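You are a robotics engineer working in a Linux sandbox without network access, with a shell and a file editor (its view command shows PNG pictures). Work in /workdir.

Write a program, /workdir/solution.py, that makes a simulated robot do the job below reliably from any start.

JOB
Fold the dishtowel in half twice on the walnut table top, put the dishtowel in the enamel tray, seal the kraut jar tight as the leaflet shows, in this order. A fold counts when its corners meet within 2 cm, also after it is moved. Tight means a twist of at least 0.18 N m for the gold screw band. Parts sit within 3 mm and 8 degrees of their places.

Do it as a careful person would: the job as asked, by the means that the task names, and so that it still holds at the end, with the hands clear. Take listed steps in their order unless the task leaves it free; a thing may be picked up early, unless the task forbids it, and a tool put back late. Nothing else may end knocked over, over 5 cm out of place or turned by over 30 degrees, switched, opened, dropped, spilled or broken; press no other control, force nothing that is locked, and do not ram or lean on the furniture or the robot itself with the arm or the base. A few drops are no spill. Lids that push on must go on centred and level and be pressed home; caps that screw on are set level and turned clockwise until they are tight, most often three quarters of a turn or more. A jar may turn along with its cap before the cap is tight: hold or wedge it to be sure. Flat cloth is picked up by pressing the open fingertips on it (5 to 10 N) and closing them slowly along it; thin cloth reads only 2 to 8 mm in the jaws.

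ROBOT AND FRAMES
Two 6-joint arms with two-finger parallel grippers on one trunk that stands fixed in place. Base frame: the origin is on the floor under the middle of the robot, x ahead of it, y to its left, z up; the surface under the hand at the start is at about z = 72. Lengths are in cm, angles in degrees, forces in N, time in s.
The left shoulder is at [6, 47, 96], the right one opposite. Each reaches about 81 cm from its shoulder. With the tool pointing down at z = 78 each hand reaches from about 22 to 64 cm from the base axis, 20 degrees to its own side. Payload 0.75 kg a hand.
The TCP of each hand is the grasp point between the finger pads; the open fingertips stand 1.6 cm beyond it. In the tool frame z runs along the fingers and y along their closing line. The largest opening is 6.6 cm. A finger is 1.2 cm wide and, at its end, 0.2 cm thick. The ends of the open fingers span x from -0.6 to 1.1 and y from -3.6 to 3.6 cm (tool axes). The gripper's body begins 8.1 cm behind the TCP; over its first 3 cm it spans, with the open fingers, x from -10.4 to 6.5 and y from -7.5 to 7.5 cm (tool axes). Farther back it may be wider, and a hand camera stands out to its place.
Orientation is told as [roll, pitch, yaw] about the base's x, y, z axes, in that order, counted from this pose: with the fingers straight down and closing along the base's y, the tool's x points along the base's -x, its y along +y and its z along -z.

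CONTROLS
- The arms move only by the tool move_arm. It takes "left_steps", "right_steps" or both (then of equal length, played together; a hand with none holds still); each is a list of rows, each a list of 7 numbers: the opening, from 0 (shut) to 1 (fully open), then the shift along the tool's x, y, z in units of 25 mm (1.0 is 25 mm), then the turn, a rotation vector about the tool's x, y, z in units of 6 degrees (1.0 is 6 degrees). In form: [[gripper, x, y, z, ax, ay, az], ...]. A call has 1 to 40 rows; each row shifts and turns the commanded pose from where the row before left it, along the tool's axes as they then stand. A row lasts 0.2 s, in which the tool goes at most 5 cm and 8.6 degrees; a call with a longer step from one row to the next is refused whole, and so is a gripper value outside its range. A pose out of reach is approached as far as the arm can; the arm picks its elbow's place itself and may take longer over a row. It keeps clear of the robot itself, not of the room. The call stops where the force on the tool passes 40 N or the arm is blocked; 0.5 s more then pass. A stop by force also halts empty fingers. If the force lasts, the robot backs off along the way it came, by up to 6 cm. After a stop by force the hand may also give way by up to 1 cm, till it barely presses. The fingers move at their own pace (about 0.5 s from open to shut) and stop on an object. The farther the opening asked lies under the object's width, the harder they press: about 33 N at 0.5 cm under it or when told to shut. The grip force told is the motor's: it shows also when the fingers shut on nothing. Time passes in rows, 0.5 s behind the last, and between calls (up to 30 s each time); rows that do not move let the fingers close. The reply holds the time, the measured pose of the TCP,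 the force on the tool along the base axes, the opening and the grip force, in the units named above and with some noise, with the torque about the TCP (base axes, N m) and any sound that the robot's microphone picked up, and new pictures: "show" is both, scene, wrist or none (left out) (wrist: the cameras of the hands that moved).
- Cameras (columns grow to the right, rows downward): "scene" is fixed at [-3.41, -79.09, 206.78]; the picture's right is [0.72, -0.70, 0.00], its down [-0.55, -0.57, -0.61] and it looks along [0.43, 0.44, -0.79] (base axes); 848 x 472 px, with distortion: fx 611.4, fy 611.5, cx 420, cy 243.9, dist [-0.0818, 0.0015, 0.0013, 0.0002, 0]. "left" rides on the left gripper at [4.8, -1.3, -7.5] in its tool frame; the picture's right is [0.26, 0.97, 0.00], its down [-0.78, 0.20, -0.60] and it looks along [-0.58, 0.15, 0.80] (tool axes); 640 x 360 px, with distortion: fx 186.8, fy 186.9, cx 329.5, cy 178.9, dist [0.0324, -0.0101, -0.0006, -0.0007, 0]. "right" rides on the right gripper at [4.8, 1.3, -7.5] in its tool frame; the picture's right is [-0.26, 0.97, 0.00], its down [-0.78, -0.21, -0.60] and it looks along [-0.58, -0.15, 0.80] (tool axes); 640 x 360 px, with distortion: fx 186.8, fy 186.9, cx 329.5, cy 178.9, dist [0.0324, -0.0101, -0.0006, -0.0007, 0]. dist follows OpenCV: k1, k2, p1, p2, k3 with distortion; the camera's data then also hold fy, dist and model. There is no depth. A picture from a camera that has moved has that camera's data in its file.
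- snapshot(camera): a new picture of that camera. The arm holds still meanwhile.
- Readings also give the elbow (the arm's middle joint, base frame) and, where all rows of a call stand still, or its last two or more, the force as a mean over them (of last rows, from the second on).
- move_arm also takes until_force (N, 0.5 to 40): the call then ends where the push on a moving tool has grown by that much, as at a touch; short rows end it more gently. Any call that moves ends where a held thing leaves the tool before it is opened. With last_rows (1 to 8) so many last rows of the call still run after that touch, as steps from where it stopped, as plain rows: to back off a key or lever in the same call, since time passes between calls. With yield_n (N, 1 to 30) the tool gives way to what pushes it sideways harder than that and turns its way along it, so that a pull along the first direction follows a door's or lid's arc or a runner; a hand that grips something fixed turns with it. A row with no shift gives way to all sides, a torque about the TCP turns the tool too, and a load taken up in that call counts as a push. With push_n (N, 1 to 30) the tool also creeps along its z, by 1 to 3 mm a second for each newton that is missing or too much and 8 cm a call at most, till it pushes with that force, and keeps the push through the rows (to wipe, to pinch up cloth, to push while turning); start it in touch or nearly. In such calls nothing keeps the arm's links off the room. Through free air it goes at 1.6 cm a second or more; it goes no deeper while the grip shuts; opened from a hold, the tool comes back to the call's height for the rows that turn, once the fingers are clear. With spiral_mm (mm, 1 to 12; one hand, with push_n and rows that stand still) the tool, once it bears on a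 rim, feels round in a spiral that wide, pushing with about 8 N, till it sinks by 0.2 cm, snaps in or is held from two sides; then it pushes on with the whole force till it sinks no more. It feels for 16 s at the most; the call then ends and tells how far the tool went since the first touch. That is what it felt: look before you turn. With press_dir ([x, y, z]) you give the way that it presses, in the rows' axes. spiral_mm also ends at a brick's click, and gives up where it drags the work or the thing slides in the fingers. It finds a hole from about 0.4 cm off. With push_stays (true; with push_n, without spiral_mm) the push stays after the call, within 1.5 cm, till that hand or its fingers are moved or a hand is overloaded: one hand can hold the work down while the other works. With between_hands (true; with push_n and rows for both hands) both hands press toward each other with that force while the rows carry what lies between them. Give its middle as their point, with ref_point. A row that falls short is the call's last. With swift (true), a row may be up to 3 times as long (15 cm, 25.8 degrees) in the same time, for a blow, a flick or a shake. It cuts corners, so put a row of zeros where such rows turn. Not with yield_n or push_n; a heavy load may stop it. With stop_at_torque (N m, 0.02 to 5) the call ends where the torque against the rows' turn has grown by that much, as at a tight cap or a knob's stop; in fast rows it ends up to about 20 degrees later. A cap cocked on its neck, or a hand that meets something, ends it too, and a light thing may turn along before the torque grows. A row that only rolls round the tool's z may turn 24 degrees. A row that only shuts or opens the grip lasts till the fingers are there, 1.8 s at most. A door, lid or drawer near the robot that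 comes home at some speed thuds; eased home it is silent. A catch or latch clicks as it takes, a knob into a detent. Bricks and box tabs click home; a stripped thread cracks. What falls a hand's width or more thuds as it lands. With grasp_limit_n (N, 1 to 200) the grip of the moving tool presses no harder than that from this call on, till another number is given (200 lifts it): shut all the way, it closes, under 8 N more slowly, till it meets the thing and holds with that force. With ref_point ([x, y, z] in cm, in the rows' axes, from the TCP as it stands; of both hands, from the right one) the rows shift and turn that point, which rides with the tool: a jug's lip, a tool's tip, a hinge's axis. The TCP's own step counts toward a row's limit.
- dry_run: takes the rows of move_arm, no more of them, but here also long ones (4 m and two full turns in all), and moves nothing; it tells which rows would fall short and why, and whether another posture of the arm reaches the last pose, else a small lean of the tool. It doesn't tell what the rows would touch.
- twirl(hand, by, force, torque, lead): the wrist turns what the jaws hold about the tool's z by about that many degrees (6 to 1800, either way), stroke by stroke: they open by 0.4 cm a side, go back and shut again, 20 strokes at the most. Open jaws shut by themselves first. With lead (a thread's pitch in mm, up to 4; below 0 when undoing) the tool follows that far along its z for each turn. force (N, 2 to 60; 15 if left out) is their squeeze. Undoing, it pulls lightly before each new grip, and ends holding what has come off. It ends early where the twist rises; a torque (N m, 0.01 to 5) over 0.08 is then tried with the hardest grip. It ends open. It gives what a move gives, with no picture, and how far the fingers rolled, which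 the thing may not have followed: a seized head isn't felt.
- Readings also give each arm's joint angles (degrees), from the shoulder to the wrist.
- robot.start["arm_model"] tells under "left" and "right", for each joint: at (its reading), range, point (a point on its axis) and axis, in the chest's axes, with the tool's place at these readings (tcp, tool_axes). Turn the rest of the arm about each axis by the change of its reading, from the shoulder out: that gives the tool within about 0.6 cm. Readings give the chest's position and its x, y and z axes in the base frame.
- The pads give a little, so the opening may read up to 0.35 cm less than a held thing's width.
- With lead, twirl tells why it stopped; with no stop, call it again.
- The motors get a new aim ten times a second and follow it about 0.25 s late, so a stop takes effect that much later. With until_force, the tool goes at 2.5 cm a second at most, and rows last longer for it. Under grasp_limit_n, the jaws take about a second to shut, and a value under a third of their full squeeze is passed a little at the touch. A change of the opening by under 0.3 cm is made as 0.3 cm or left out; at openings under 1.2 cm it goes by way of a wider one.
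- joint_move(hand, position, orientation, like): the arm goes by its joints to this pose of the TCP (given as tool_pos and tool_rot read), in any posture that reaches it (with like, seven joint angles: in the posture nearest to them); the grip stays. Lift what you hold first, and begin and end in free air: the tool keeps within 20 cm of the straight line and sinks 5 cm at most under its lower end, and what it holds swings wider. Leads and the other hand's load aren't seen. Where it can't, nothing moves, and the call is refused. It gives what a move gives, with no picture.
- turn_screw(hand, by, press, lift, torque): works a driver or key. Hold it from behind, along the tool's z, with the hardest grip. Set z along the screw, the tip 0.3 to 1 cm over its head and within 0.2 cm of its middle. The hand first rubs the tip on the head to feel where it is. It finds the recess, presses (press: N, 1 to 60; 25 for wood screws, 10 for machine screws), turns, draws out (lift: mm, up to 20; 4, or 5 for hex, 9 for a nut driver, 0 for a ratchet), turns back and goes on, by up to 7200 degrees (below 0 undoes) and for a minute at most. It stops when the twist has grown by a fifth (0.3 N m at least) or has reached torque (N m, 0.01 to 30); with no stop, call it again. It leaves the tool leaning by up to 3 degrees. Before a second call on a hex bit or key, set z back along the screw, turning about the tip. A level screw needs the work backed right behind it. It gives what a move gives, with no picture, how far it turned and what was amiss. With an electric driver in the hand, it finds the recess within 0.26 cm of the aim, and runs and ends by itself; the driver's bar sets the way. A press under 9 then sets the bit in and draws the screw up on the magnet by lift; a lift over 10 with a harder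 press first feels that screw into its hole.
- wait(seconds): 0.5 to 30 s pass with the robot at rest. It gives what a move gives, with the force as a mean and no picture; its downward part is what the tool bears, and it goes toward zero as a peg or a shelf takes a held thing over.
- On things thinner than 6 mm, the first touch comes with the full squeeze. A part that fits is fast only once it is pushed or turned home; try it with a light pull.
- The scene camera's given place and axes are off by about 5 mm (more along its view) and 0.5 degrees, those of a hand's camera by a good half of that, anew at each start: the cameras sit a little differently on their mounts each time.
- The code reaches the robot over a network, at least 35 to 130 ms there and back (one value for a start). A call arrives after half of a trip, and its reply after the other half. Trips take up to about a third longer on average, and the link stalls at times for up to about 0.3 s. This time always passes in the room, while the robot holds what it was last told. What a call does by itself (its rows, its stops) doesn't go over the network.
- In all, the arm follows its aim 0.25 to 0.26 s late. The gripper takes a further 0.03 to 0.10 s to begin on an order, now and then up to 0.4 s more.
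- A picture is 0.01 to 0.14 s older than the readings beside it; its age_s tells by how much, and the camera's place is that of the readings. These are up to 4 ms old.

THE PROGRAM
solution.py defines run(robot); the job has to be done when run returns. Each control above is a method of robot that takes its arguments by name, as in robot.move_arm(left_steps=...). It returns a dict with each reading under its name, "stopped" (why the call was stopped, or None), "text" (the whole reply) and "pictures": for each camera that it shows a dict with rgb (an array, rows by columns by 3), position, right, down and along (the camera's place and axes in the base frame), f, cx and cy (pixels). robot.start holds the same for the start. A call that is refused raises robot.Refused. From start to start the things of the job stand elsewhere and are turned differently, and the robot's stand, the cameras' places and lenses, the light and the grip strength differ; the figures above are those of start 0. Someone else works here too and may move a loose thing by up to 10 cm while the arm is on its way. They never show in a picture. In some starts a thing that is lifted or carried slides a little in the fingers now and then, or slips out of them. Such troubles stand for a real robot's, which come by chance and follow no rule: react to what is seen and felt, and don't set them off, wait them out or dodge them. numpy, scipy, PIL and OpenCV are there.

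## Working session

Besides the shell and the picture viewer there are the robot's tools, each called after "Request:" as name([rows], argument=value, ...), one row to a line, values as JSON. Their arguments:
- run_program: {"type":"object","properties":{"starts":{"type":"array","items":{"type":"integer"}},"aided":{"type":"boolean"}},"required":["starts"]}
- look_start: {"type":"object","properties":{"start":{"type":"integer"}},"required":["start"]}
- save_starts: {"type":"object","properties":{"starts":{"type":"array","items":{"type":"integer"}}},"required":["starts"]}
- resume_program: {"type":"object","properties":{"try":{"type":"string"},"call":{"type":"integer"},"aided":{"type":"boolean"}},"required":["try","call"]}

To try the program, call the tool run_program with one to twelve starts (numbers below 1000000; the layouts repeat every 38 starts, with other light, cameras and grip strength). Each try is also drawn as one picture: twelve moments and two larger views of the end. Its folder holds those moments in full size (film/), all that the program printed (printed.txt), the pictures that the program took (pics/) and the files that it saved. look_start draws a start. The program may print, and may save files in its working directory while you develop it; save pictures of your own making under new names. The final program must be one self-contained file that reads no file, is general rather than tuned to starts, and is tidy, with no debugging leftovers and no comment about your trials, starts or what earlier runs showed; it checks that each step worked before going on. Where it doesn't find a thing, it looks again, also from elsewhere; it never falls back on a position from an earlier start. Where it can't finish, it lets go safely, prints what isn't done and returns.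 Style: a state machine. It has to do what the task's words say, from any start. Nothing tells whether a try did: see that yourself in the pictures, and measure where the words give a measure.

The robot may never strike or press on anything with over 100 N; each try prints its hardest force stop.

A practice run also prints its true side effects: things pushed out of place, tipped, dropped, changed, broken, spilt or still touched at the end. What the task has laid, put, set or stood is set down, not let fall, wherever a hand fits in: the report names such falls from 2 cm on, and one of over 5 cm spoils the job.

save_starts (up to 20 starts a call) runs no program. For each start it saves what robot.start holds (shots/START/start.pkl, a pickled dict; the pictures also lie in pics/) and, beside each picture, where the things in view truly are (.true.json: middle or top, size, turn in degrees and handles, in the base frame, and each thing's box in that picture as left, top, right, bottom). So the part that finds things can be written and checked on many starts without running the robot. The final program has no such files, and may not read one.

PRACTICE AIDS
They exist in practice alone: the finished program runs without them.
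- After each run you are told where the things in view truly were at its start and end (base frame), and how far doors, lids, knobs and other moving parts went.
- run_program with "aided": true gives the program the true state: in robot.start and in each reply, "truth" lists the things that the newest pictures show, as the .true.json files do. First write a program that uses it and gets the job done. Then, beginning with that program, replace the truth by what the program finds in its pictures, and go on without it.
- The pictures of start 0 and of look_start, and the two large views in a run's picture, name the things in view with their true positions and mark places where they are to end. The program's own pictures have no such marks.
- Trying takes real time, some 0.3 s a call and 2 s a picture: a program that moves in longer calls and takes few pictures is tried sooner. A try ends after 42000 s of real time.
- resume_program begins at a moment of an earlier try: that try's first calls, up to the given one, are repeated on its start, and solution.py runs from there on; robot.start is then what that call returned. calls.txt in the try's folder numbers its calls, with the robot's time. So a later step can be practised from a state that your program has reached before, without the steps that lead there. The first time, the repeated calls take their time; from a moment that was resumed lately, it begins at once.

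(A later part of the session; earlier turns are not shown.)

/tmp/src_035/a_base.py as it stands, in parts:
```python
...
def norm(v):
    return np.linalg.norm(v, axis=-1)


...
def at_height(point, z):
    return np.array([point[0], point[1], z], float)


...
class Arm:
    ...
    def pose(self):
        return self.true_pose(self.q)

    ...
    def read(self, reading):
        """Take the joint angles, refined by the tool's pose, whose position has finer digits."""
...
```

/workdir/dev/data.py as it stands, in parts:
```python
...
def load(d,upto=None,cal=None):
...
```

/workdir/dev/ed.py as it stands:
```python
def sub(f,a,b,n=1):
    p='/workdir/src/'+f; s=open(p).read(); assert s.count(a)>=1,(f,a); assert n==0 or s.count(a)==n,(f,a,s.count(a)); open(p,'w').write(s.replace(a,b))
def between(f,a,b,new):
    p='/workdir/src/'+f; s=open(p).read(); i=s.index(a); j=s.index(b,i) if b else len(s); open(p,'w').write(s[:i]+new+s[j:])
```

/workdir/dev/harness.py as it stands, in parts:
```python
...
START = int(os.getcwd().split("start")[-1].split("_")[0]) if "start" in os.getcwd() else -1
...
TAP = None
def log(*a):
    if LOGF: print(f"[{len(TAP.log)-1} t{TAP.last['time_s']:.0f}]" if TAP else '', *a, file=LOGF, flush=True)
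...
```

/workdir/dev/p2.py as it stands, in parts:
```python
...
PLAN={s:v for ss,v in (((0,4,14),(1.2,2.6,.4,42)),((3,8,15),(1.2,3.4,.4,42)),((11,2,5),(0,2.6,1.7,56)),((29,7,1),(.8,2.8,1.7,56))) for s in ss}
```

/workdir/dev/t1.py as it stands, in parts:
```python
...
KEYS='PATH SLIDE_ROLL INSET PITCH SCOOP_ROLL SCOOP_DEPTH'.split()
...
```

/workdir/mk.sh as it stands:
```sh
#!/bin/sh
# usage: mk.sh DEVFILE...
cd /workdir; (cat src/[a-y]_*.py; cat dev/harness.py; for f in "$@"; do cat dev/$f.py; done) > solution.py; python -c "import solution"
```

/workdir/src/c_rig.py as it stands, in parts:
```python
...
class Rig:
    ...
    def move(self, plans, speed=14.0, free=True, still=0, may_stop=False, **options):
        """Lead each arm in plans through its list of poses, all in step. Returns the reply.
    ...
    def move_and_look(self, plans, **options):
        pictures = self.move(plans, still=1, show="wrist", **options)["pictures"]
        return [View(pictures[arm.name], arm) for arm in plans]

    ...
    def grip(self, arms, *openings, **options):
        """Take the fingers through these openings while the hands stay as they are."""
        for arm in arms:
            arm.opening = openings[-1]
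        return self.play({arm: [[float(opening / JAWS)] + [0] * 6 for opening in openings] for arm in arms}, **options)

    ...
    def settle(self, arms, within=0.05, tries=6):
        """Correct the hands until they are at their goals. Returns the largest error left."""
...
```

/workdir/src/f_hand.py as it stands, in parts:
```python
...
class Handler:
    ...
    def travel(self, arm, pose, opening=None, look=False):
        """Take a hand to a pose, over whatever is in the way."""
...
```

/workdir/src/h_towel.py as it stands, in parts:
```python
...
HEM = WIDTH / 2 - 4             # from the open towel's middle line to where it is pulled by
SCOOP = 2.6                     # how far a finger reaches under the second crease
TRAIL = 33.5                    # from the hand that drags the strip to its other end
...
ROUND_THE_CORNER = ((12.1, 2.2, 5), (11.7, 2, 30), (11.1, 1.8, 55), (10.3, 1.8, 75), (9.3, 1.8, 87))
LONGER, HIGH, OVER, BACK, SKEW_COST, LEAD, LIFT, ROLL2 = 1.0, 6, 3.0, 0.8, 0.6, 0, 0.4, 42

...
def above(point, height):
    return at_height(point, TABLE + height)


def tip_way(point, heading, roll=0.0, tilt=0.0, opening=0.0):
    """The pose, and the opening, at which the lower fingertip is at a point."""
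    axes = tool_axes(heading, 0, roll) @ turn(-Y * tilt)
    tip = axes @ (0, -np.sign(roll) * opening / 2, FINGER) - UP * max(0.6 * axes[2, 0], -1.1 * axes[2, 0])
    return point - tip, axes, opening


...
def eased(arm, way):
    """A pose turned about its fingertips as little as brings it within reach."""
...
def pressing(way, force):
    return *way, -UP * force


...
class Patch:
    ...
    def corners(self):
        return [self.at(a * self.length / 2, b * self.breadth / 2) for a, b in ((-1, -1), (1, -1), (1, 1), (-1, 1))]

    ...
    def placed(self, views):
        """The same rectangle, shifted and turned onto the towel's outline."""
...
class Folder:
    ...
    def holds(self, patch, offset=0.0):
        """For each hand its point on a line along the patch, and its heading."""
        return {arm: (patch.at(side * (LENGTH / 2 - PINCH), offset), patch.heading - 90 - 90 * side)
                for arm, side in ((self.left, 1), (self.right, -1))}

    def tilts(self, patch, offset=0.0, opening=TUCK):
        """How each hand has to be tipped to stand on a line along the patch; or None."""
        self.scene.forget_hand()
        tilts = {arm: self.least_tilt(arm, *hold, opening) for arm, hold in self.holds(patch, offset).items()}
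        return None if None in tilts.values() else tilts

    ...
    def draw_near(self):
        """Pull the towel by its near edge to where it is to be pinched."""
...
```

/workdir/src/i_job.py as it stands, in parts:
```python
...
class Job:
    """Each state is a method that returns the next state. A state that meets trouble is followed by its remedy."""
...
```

```bash
cd /workdir; sed -n 272,290p src/h_towel.py; cat runs/041_start8/log.txt | cut -c1-260; cat dev/acc.py; ls runs/041_start8 runs/041_start8/film
```

```text
            return eased(arm, tip_way(above(point, height), heading, 0, self.tipped[arm], opening))

        self.patch = self.patch.placed([self.handler.travel(arm, way(arm, 14)[:2], TUCK, look=True) for arm in rig.arms])
        self.tipped = self.tilts(self.patch) or self.tipped
        note(self, 'flat') #DEV
        rig.move({arm: [way(arm, 6), way(arm, 3)] for arm in rig.arms}, still=1)
        rig.settle(rig.arms, 0.2, 2)
        empty = rig.arms
        for force in (13, 18, 22):
            rig.move({arm: [way(arm, 0.2), pressing(way(arm, 0.2), force)] for arm in empty}, speed=5, free=False, still=1, may_stop=True)
            rig.grip(empty, *np.linspace(TUCK, 0, 5)[1:], 0, grasp_limit_n=200)
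            if rig.stopped:
                rig.grip(empty, 0, 0)
            rig.move({arm: [way(arm, 0.2, 0), way(arm, 1.4, 0)] for arm in empty}, speed=6, free=False, still=1, may_stop=True)
            empty = [arm for arm in rig.arms if arm.width < 0.1]
            if not empty:
                return
            rig.grip(empty, TUCK, TUCK)
        raise Trouble("the towel does not come up in the fingers")
[0 t0] (1.2, 3.4, 0.4, 42)
[0 t0] STATE cached
[0 t0] STATE parts
[2 t5] STATE make_room
[2 t5] plan [-8.  0.] [0, 0] [ 35.5  -12.07] 90 3.7 2
[2 t5] STATE fold_once
[7 t22] flat err [ 0.79 -0.13] -0.7 40.2 29.8
[12 t33]    STOP stopped in row 3 (left hand): the held thing left the tool; the commanded pose is now the measured one
[17 t49] laid [8.1 0.3] c0(+19.9,+6.4,0.1) c3(+13.3,+1.7,0.1) c2(-18.9,+7.4,0.1) c1(-18.6,+7.5,0.2)
[17 t49] STATE take_end
[19 t54] roll 46
[23 t62] corner [-0.2  5.1]
[23 t62] slid [8.8 0.2] c0(+21.0,+6.2,0.1) c3(+13.6,+1.5,0.1) c2(-18.0,+7.4,0.2) c1(-17.8,+7.4,0.3)
[26 t76] gripped [9.2 0.4] c0(+20.9,+7.0,0.1) c3(+13.7,+1.3,0.1) c2(-18.2,+7.0,0.7) c1(-18.2,+7.1,1.1)
[26 t76] STATE fold_again
[28 t82] dragged REL c0(+3.3,+3.1) c3(-3.3,-3.1) c2(-30.1,+1.0) c1(-30.0,+1.2) max 36.5 z [0.1, 0.1, 14.5, 14.5] top 87.5 m [29.6, -15.4] w 0.26
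[28 t82] left corner err 3.29 2.54 heading 90
[29 t86] landing [ 32.52 -13.46   0.  ] 92.3394974201199 35
[32 t93] landed REL c0(+4.0,+3.1) c3(-4.0,-3.1) c2(+0.8,+2.9) c1(+1.5,+2.9) max 10.2 z [0.1, 0.1, 2.1, 0.9] top 74.8 m [30.2, -14.5] w 0.26
[33 t97] STATE check_packet
[34 t99] packet REL c0(+4.0,+3.0) c3(-4.0,-3.0) c2(+1.3,+2.9) c1(+1.5,+3.0) max 10.1 z [0.1, 0.1, 0.5, 0.3] top 74.8 m [30.1, -14.6] w 6.6
[34 t99] fitted [ 34.88 -21.3 ] 94 19.5 15.2 corners at [7.77 5.77] [[27.3, -31.2, 73.4], [41.9, -31.1, 73.3], [41.2, -12.1, 73.5], [26.9, -10.7, 72.1]]
[34 t99] STATE stage_packet
[34 t99] shove [11.  5.] 2 0
[37 t110] packet REL c0(+4.4,+3.1) c3(-4.4,-3.1) c2(+1.8,+3.0) c1(+2.0,+3.1) max 10.7 z [0.1, 0.1, 0.5, 0.3] top 74.8 m [41.1, -10.0] w 6.6
[37 t110] fitted [ 46.14 -16.11] 95 19.9 15.5 corners at [7.37 6.08] [[37.6, -6.0, 72.1], [38.9, -26.5, 73.5], [53.4, -25.8, 73.5], [51.9, -6.8, 73.6]]
[37 t110] STATE lay_in_tray
[43 t120]    STOP stopped in row 6 (right hand): the force on the tool passed its limit at 40 N (the readings are from after the stop); the commanded pose is now the me
[45 t124] taken REL c0(+4.2,+3.2) c3(-4.2,-3.2) c2(+1.0,+3.4) c1(+1.8,+3.2) max 10.6 z [0.1, 0.1, 0.4, 0.3] top 74.8 m [41.1, -9.9] w 0.48
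[45 t124] tray 96 31 -1 42
[46 t129] hanging REL c0(+2.2,+3.4) c3(-2.2,-3.4) c2(-2.3,+3.6) c1(-1.2,+3.2) max 8.1 z [0.1, 0.1, 0.6, 0.3] top 80.0 m [42.8, -30.7] w 0.36
[47 t132] over REL c0(+0.4,+2.1) c3(-0.4,-2.1) c2(-4.2,+2.7) c1(-3.2,+2.2) max 6.2 z [0.5, 0.5, 0.9, 0.7] top 78.4 m [43.6, -39.5] w 0.36
[49 t137] STATE check_tray
[50 t139] packet REL c0(+0.3,+2.1) c3(-0.3,-2.1) c2(-3.7,+2.6) c1(-3.0,+2.2) max 5.8 z [0.5, 0.5, 0.8, 0.7] top 75.3 m [43.2, -38.2] w 6.54
[50 t139] fitted [ 50.08 -48.42] 95 20.5 15.3 corners at [9.02 7.07] [[41.1, -38.2, 72.5], [42.8, -58.8, 74.1], [57.4, -57.5, 73.7], [57.6, -38.7, 73.3]]
[51 t142] STATE jar
import sys,glob,re
tags=sys.argv[2].split(',') if len(sys.argv)>2 else ['landed','packet','taken','hanging','over']
for d in sorted(glob.glob('/workdir/runs/%s_start*'%sys.argv[1]),key=lambda d:(d.split('/')[-1][:3],int(d.split('start')[1].split('_')[0]))):
    try: L=open(d+'/log.txt').read().split('\n')
    except Exception: continue
    o=[]
    for l in L:
        m=re.match(r'\[(\d+) t\d+\] (\w+) REL (.*) max ([\d.]+) z (\[.*?\]).* w ([\d.]+)',l)
        if m and m[2] in tags:
            v=re.findall(r'\(([-+\d.]+),([-+\d.]+)\)',m[3])
            o.append(f"{m[2][:2]} {v[0][0]}|{v[2][0]},{v[3][0]}"+(f" w{m[6]}" if m[2]=='taken' else '')+(f" x{v[0][1]}|{v[2][1]},{v[3][1]} M{m[4]}" if m[2]=='packet' else ''))
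    if o: print(d.split('/')[-1].replace('_start',':'),'; '.join(o))
runs/041_start8:
cal.pkl
calls.txt
film
film.png
kept.pkl
log.pkl
log.txt
pics
printed.txt
solution.py

runs/041_start8/film:
00_0s.png
01_10s.png
02_18s.png
03_33s.png
04_46s.png
05_60s.png
06_75s.png
07_90s.png
08_108s.png
09_124s.png
10_132s.png
11_142s.png
```

```bash
cd /workdir; cat dev/cw.py; python3 - <<'E'
import pickle,numpy as np
np.set_printoptions(precision=2,suppress=True,linewidth=200)
L=pickle.load(open('runs/041_start8/log.pkl','rb'))
for i in range(6,18):
    n,k,r,_=L[i]
    T={t['name']:t for t in r.get('truth') or []}
    t=T.get('dishtowel')
    print(i,n,len(k.get('left_steps',[])),r.get('left_tool_pos'),r.get('left_gripper_width'),r.get('right_gripper_width'),r.get('left_wrist_force'), t and np.array(t['own_corners']).ravel(), t and t['top_z'])
print(t)
E
```

```text
import pickle,sys,numpy as np
d=sys.argv[1]; a,b=map(int,sys.argv[2:4])
L=pickle.load(open(f'/workdir/runs/{d}/log.pkl','rb'))
for i in range(a,min(b+1,len(L))):
    n,k,r,_=L[i]
    if 'time_s' not in r: continue
    T={t['name']:t for t in r.get('truth') or []}
    c=T.get('dishtowel',{}).get('own_corners')
    print(i,n[:4],r['time_s'],*[f"{s[0]}{r[s+'_tool_pos']} w{r[s+'_gripper_width']} F{np.round(r[s+'_wrist_force']).astype(int).tolist()}" for s in (sys.argv[4:] or ('left','right')) if s+'_tool_pos' in r],c and [x[:2] for x in c],(r.get('stopped') or '')[:40])
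6 move_arm 7 [41.11, 3.43, 86.99] 5.0 2.99 [-4.1, 6.0, -0.9] [ 26.6  10.   72.1  26.1 -30.2  72.1  55.8 -31.5  72.1  56.3   8.8  72.1] 72.2
7 move_arm 0 [41.12, 3.41, 87.02] 5.0 5.0 [-1.0, 2.4, -0.7] [ 26.6  10.   72.1  26.1 -30.2  72.1  55.8 -31.5  72.1  56.3   8.8  72.1] 72.2
8 move_arm 7 [41.9, 4.08, 75.58] 5.0 5.0 [-7.4, 8.2, -0.1] [ 26.6  10.   72.1  26.1 -30.2  72.1  55.8 -31.5  72.1  56.3   8.8  72.1] 72.2
9 move_arm 3 [41.98, 3.66, 76.3] 5.0 5.0 [-0.5, 0.5, -0.4] [ 26.6  10.   72.1  26.1 -30.2  72.1  55.8 -31.5  72.1  56.3   8.8  72.1] 72.2
10 move_arm 3 [41.92, 3.74, 75.95] 5.0 5.0 [1.1, -0.6, -1.7] [ 26.6  10.   72.1  26.1 -30.2  72.1  55.8 -31.5  72.1  56.3   8.8  72.1] 72.2
11 move_arm 8 [41.95, 3.96, 73.32] 4.96 5.0 [6.6, -9.1, 18.3] [ 26.7  10.1  72.1  26.4 -30.2  72.1  55.8 -31.4  72.1  56.3   8.7  72.1] 72.3
12 move_arm 5 [42.06, 3.9, 73.36] 1.33 1.22 [-3.8, 1.3, 2.2] [ 30.3  10.5  72.1  28.2 -29.7  72.1  53.8 -31.   72.1  54.1   9.1  72.1] 74.1
13 move_arm 2 [42.06, 3.85, 73.4] 0.26 0.2 [0.0, -1.0, 0.3] [ 30.7  10.5  72.1  28.6 -29.6  72.1  53.7 -31.2  72.1  53.6   8.9  72.1] 74.1
14 move_arm 4 [42.05, 3.38, 75.38] 0.26 0.2 [15.1, -17.6, -7.0] [ 30.7  10.4  72.1  28.2 -29.5  72.1  53.7 -31.3  72.1  52.8   8.7  72.1] 75.6
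15 move_arm 9 [42.1, 3.63, 88.56] 0.26 0.2 [-2.6, -0.8, -6.9] [ 39.3   9.8  75.4  39.9 -29.7  73.9  40.6 -30.3  73.9  45.5   2.1  75.6] 88.7
16 move_arm 14 [24.58, 2.57, 88.69] 0.26 0.2 [8.1, -20.4, -1.4] [ 21.7   8.6  76.   22.1 -31.   74.1  22.5 -31.4  73.9  25.8   1.1  75.7] 89.0
17 move_arm 15 [41.21, 2.64, 74.32] 0.26 0.2 [-13.7, 14.9, 3.7] [ 29.1   7.8  72.1  28.  -30.7  72.2  28.1 -31.   72.1  33.8   1.2  72.1] 75.3
{'name': 'dishtowel', 'centre': [36.1, -12.3, 72.8], 'corners': [[28.1, -31.0, 72.1], [40.7, -32.4, 72.9], [42.2, 6.6, 74.0], [29.1, 7.8, 72.1]], 'top_z': 75.3, 'own_corners': [[29.1, 7.8, 72.1], [28.0, -30.7, 72.2], [28.1, -31.0, 72.1], [33.8, 1.2, 72.1]], 'lies_open': 0.44}
```

```bash
cd /workdir; python3 - <<'E'
exec(open('/workdir/dev/ed.py').read())
sub('h_towel.py',"1.0, 6, 3.0, 0.8, 0.6, 0, 0.4, 42","0.85, 6, 3.0, 0.8, 0.6, 0.8, 1.7, 56")
sub('h_towel.py',"SCOOP = 2.6 ","SCOOP = 2.8 ")
E
cat > dev/z4.py <<'E'
MODES={'cloth':range(1000)}; FRESH=[]; LOOK=[]; KEYS=[]; PLAN={}
SS=[0,2,3,4,5,6,7,8,10,13,14,20]
VAR=[(2.6,.35),(2.0,.35),(3.2,.35),(2.6,.1)]
def trials(job):
    f=job.folder; f.draw_near(); rig=f.rig; f.tipped=f.tilts(f.patch,0,6.6) or f.tilts(f.patch); i=SS.index(START)
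    for k in range(5):
        op=6.6; to,lift=VAR[(i//2+k)%4]; e=(.7,-.7,0,1.0,-1.0)[k]; s=1 if i%2==0 else -1
        def way(arm,height,opening=op):
            point,heading=f.holds(f.patch,0.2-e*(s if arm is rig.left else -s))[arm]
            return eased(arm,tip_way(above(point,height),heading,0,f.tipped[arm],opening))
        if k==0: V=[f.handler.travel(arm,way(arm,14)[:2],op,look=True) for arm in rig.arms]
        else: V=rig.move_and_look({arm:[way(arm,14)] for arm in rig.arms})
        f.patch=f.patch.placed(V)
        rig.move({arm:[way(arm,6),way(arm,3)] for arm in rig.arms},still=1); rig.settle(rig.arms,.2,2)
        a=corners()
        rig.move({arm:[way(arm,.2),pressing(way(arm,.2),13)] for arm in rig.arms},speed=5,free=False,still=1,may_stop=True)
        F=[round(x.force[2]) for x in rig.arms]
        rig.grip(rig.arms,*np.linspace(op,to,4)[1:]); st='S1' if rig.stopped else ''
        d1=-(corners()-a)@f.patch.across; z=[x.pose[0][2] for x in rig.arms]; top=TAP.T['dishtowel']['top_z']
        rig.move({arm:[(at_height(arm.goal[0],arm.pose[0][2]+lift),arm.goal[1])] for arm in rig.arms},speed=3,free=False,still=1,may_stop=True); st+='S2' if rig.stopped else ''
        d2=-(corners()-a)@f.patch.across; dz=[round(x.pose[0][2]-q,2) for x,q in zip(rig.arms,z)]
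        rig.grip(rig.arms,1.3,0,0)
        if rig.stopped: rig.grip(rig.arms,0,0); st+='S3'
        d=-(corners()-a)@f.patch.across
        for n,j,c,x,ee in (('L',0,[0,3],rig.left,e*s),('R',1,[1,2],rig.right,-e*s)):
            log('TRIAL',k,to,lift,n,f'{ee:+.1f}',d1[c].round(1),d2[c].round(1),d[c].round(1),'sum',round(d[c[0]]-d[c[1]],1),'w',x.width,'F',F[j],'dz',dz[j],'size',round(norm(a[c[0]]-a[c[1]]),1),round(top-72,1),st)
        if k==4: break
        rig.grip(rig.arms,1.3)
        rig.move({arm:[way(arm,.2,1.3),pressing(way(arm,.2,1.3),10)] for arm in rig.arms},speed=5,free=False,still=1,may_stop=True)
        rig.grip(rig.arms,3,5,6.6)
        rig.move({arm:[way(arm,.2,6.6),way(arm,2,6.6)] for arm in rig.arms},speed=4,free=False,may_stop=True)
Job.fold_once=trials
E
./mk.sh z2 z4
```

```text
(no output)
```

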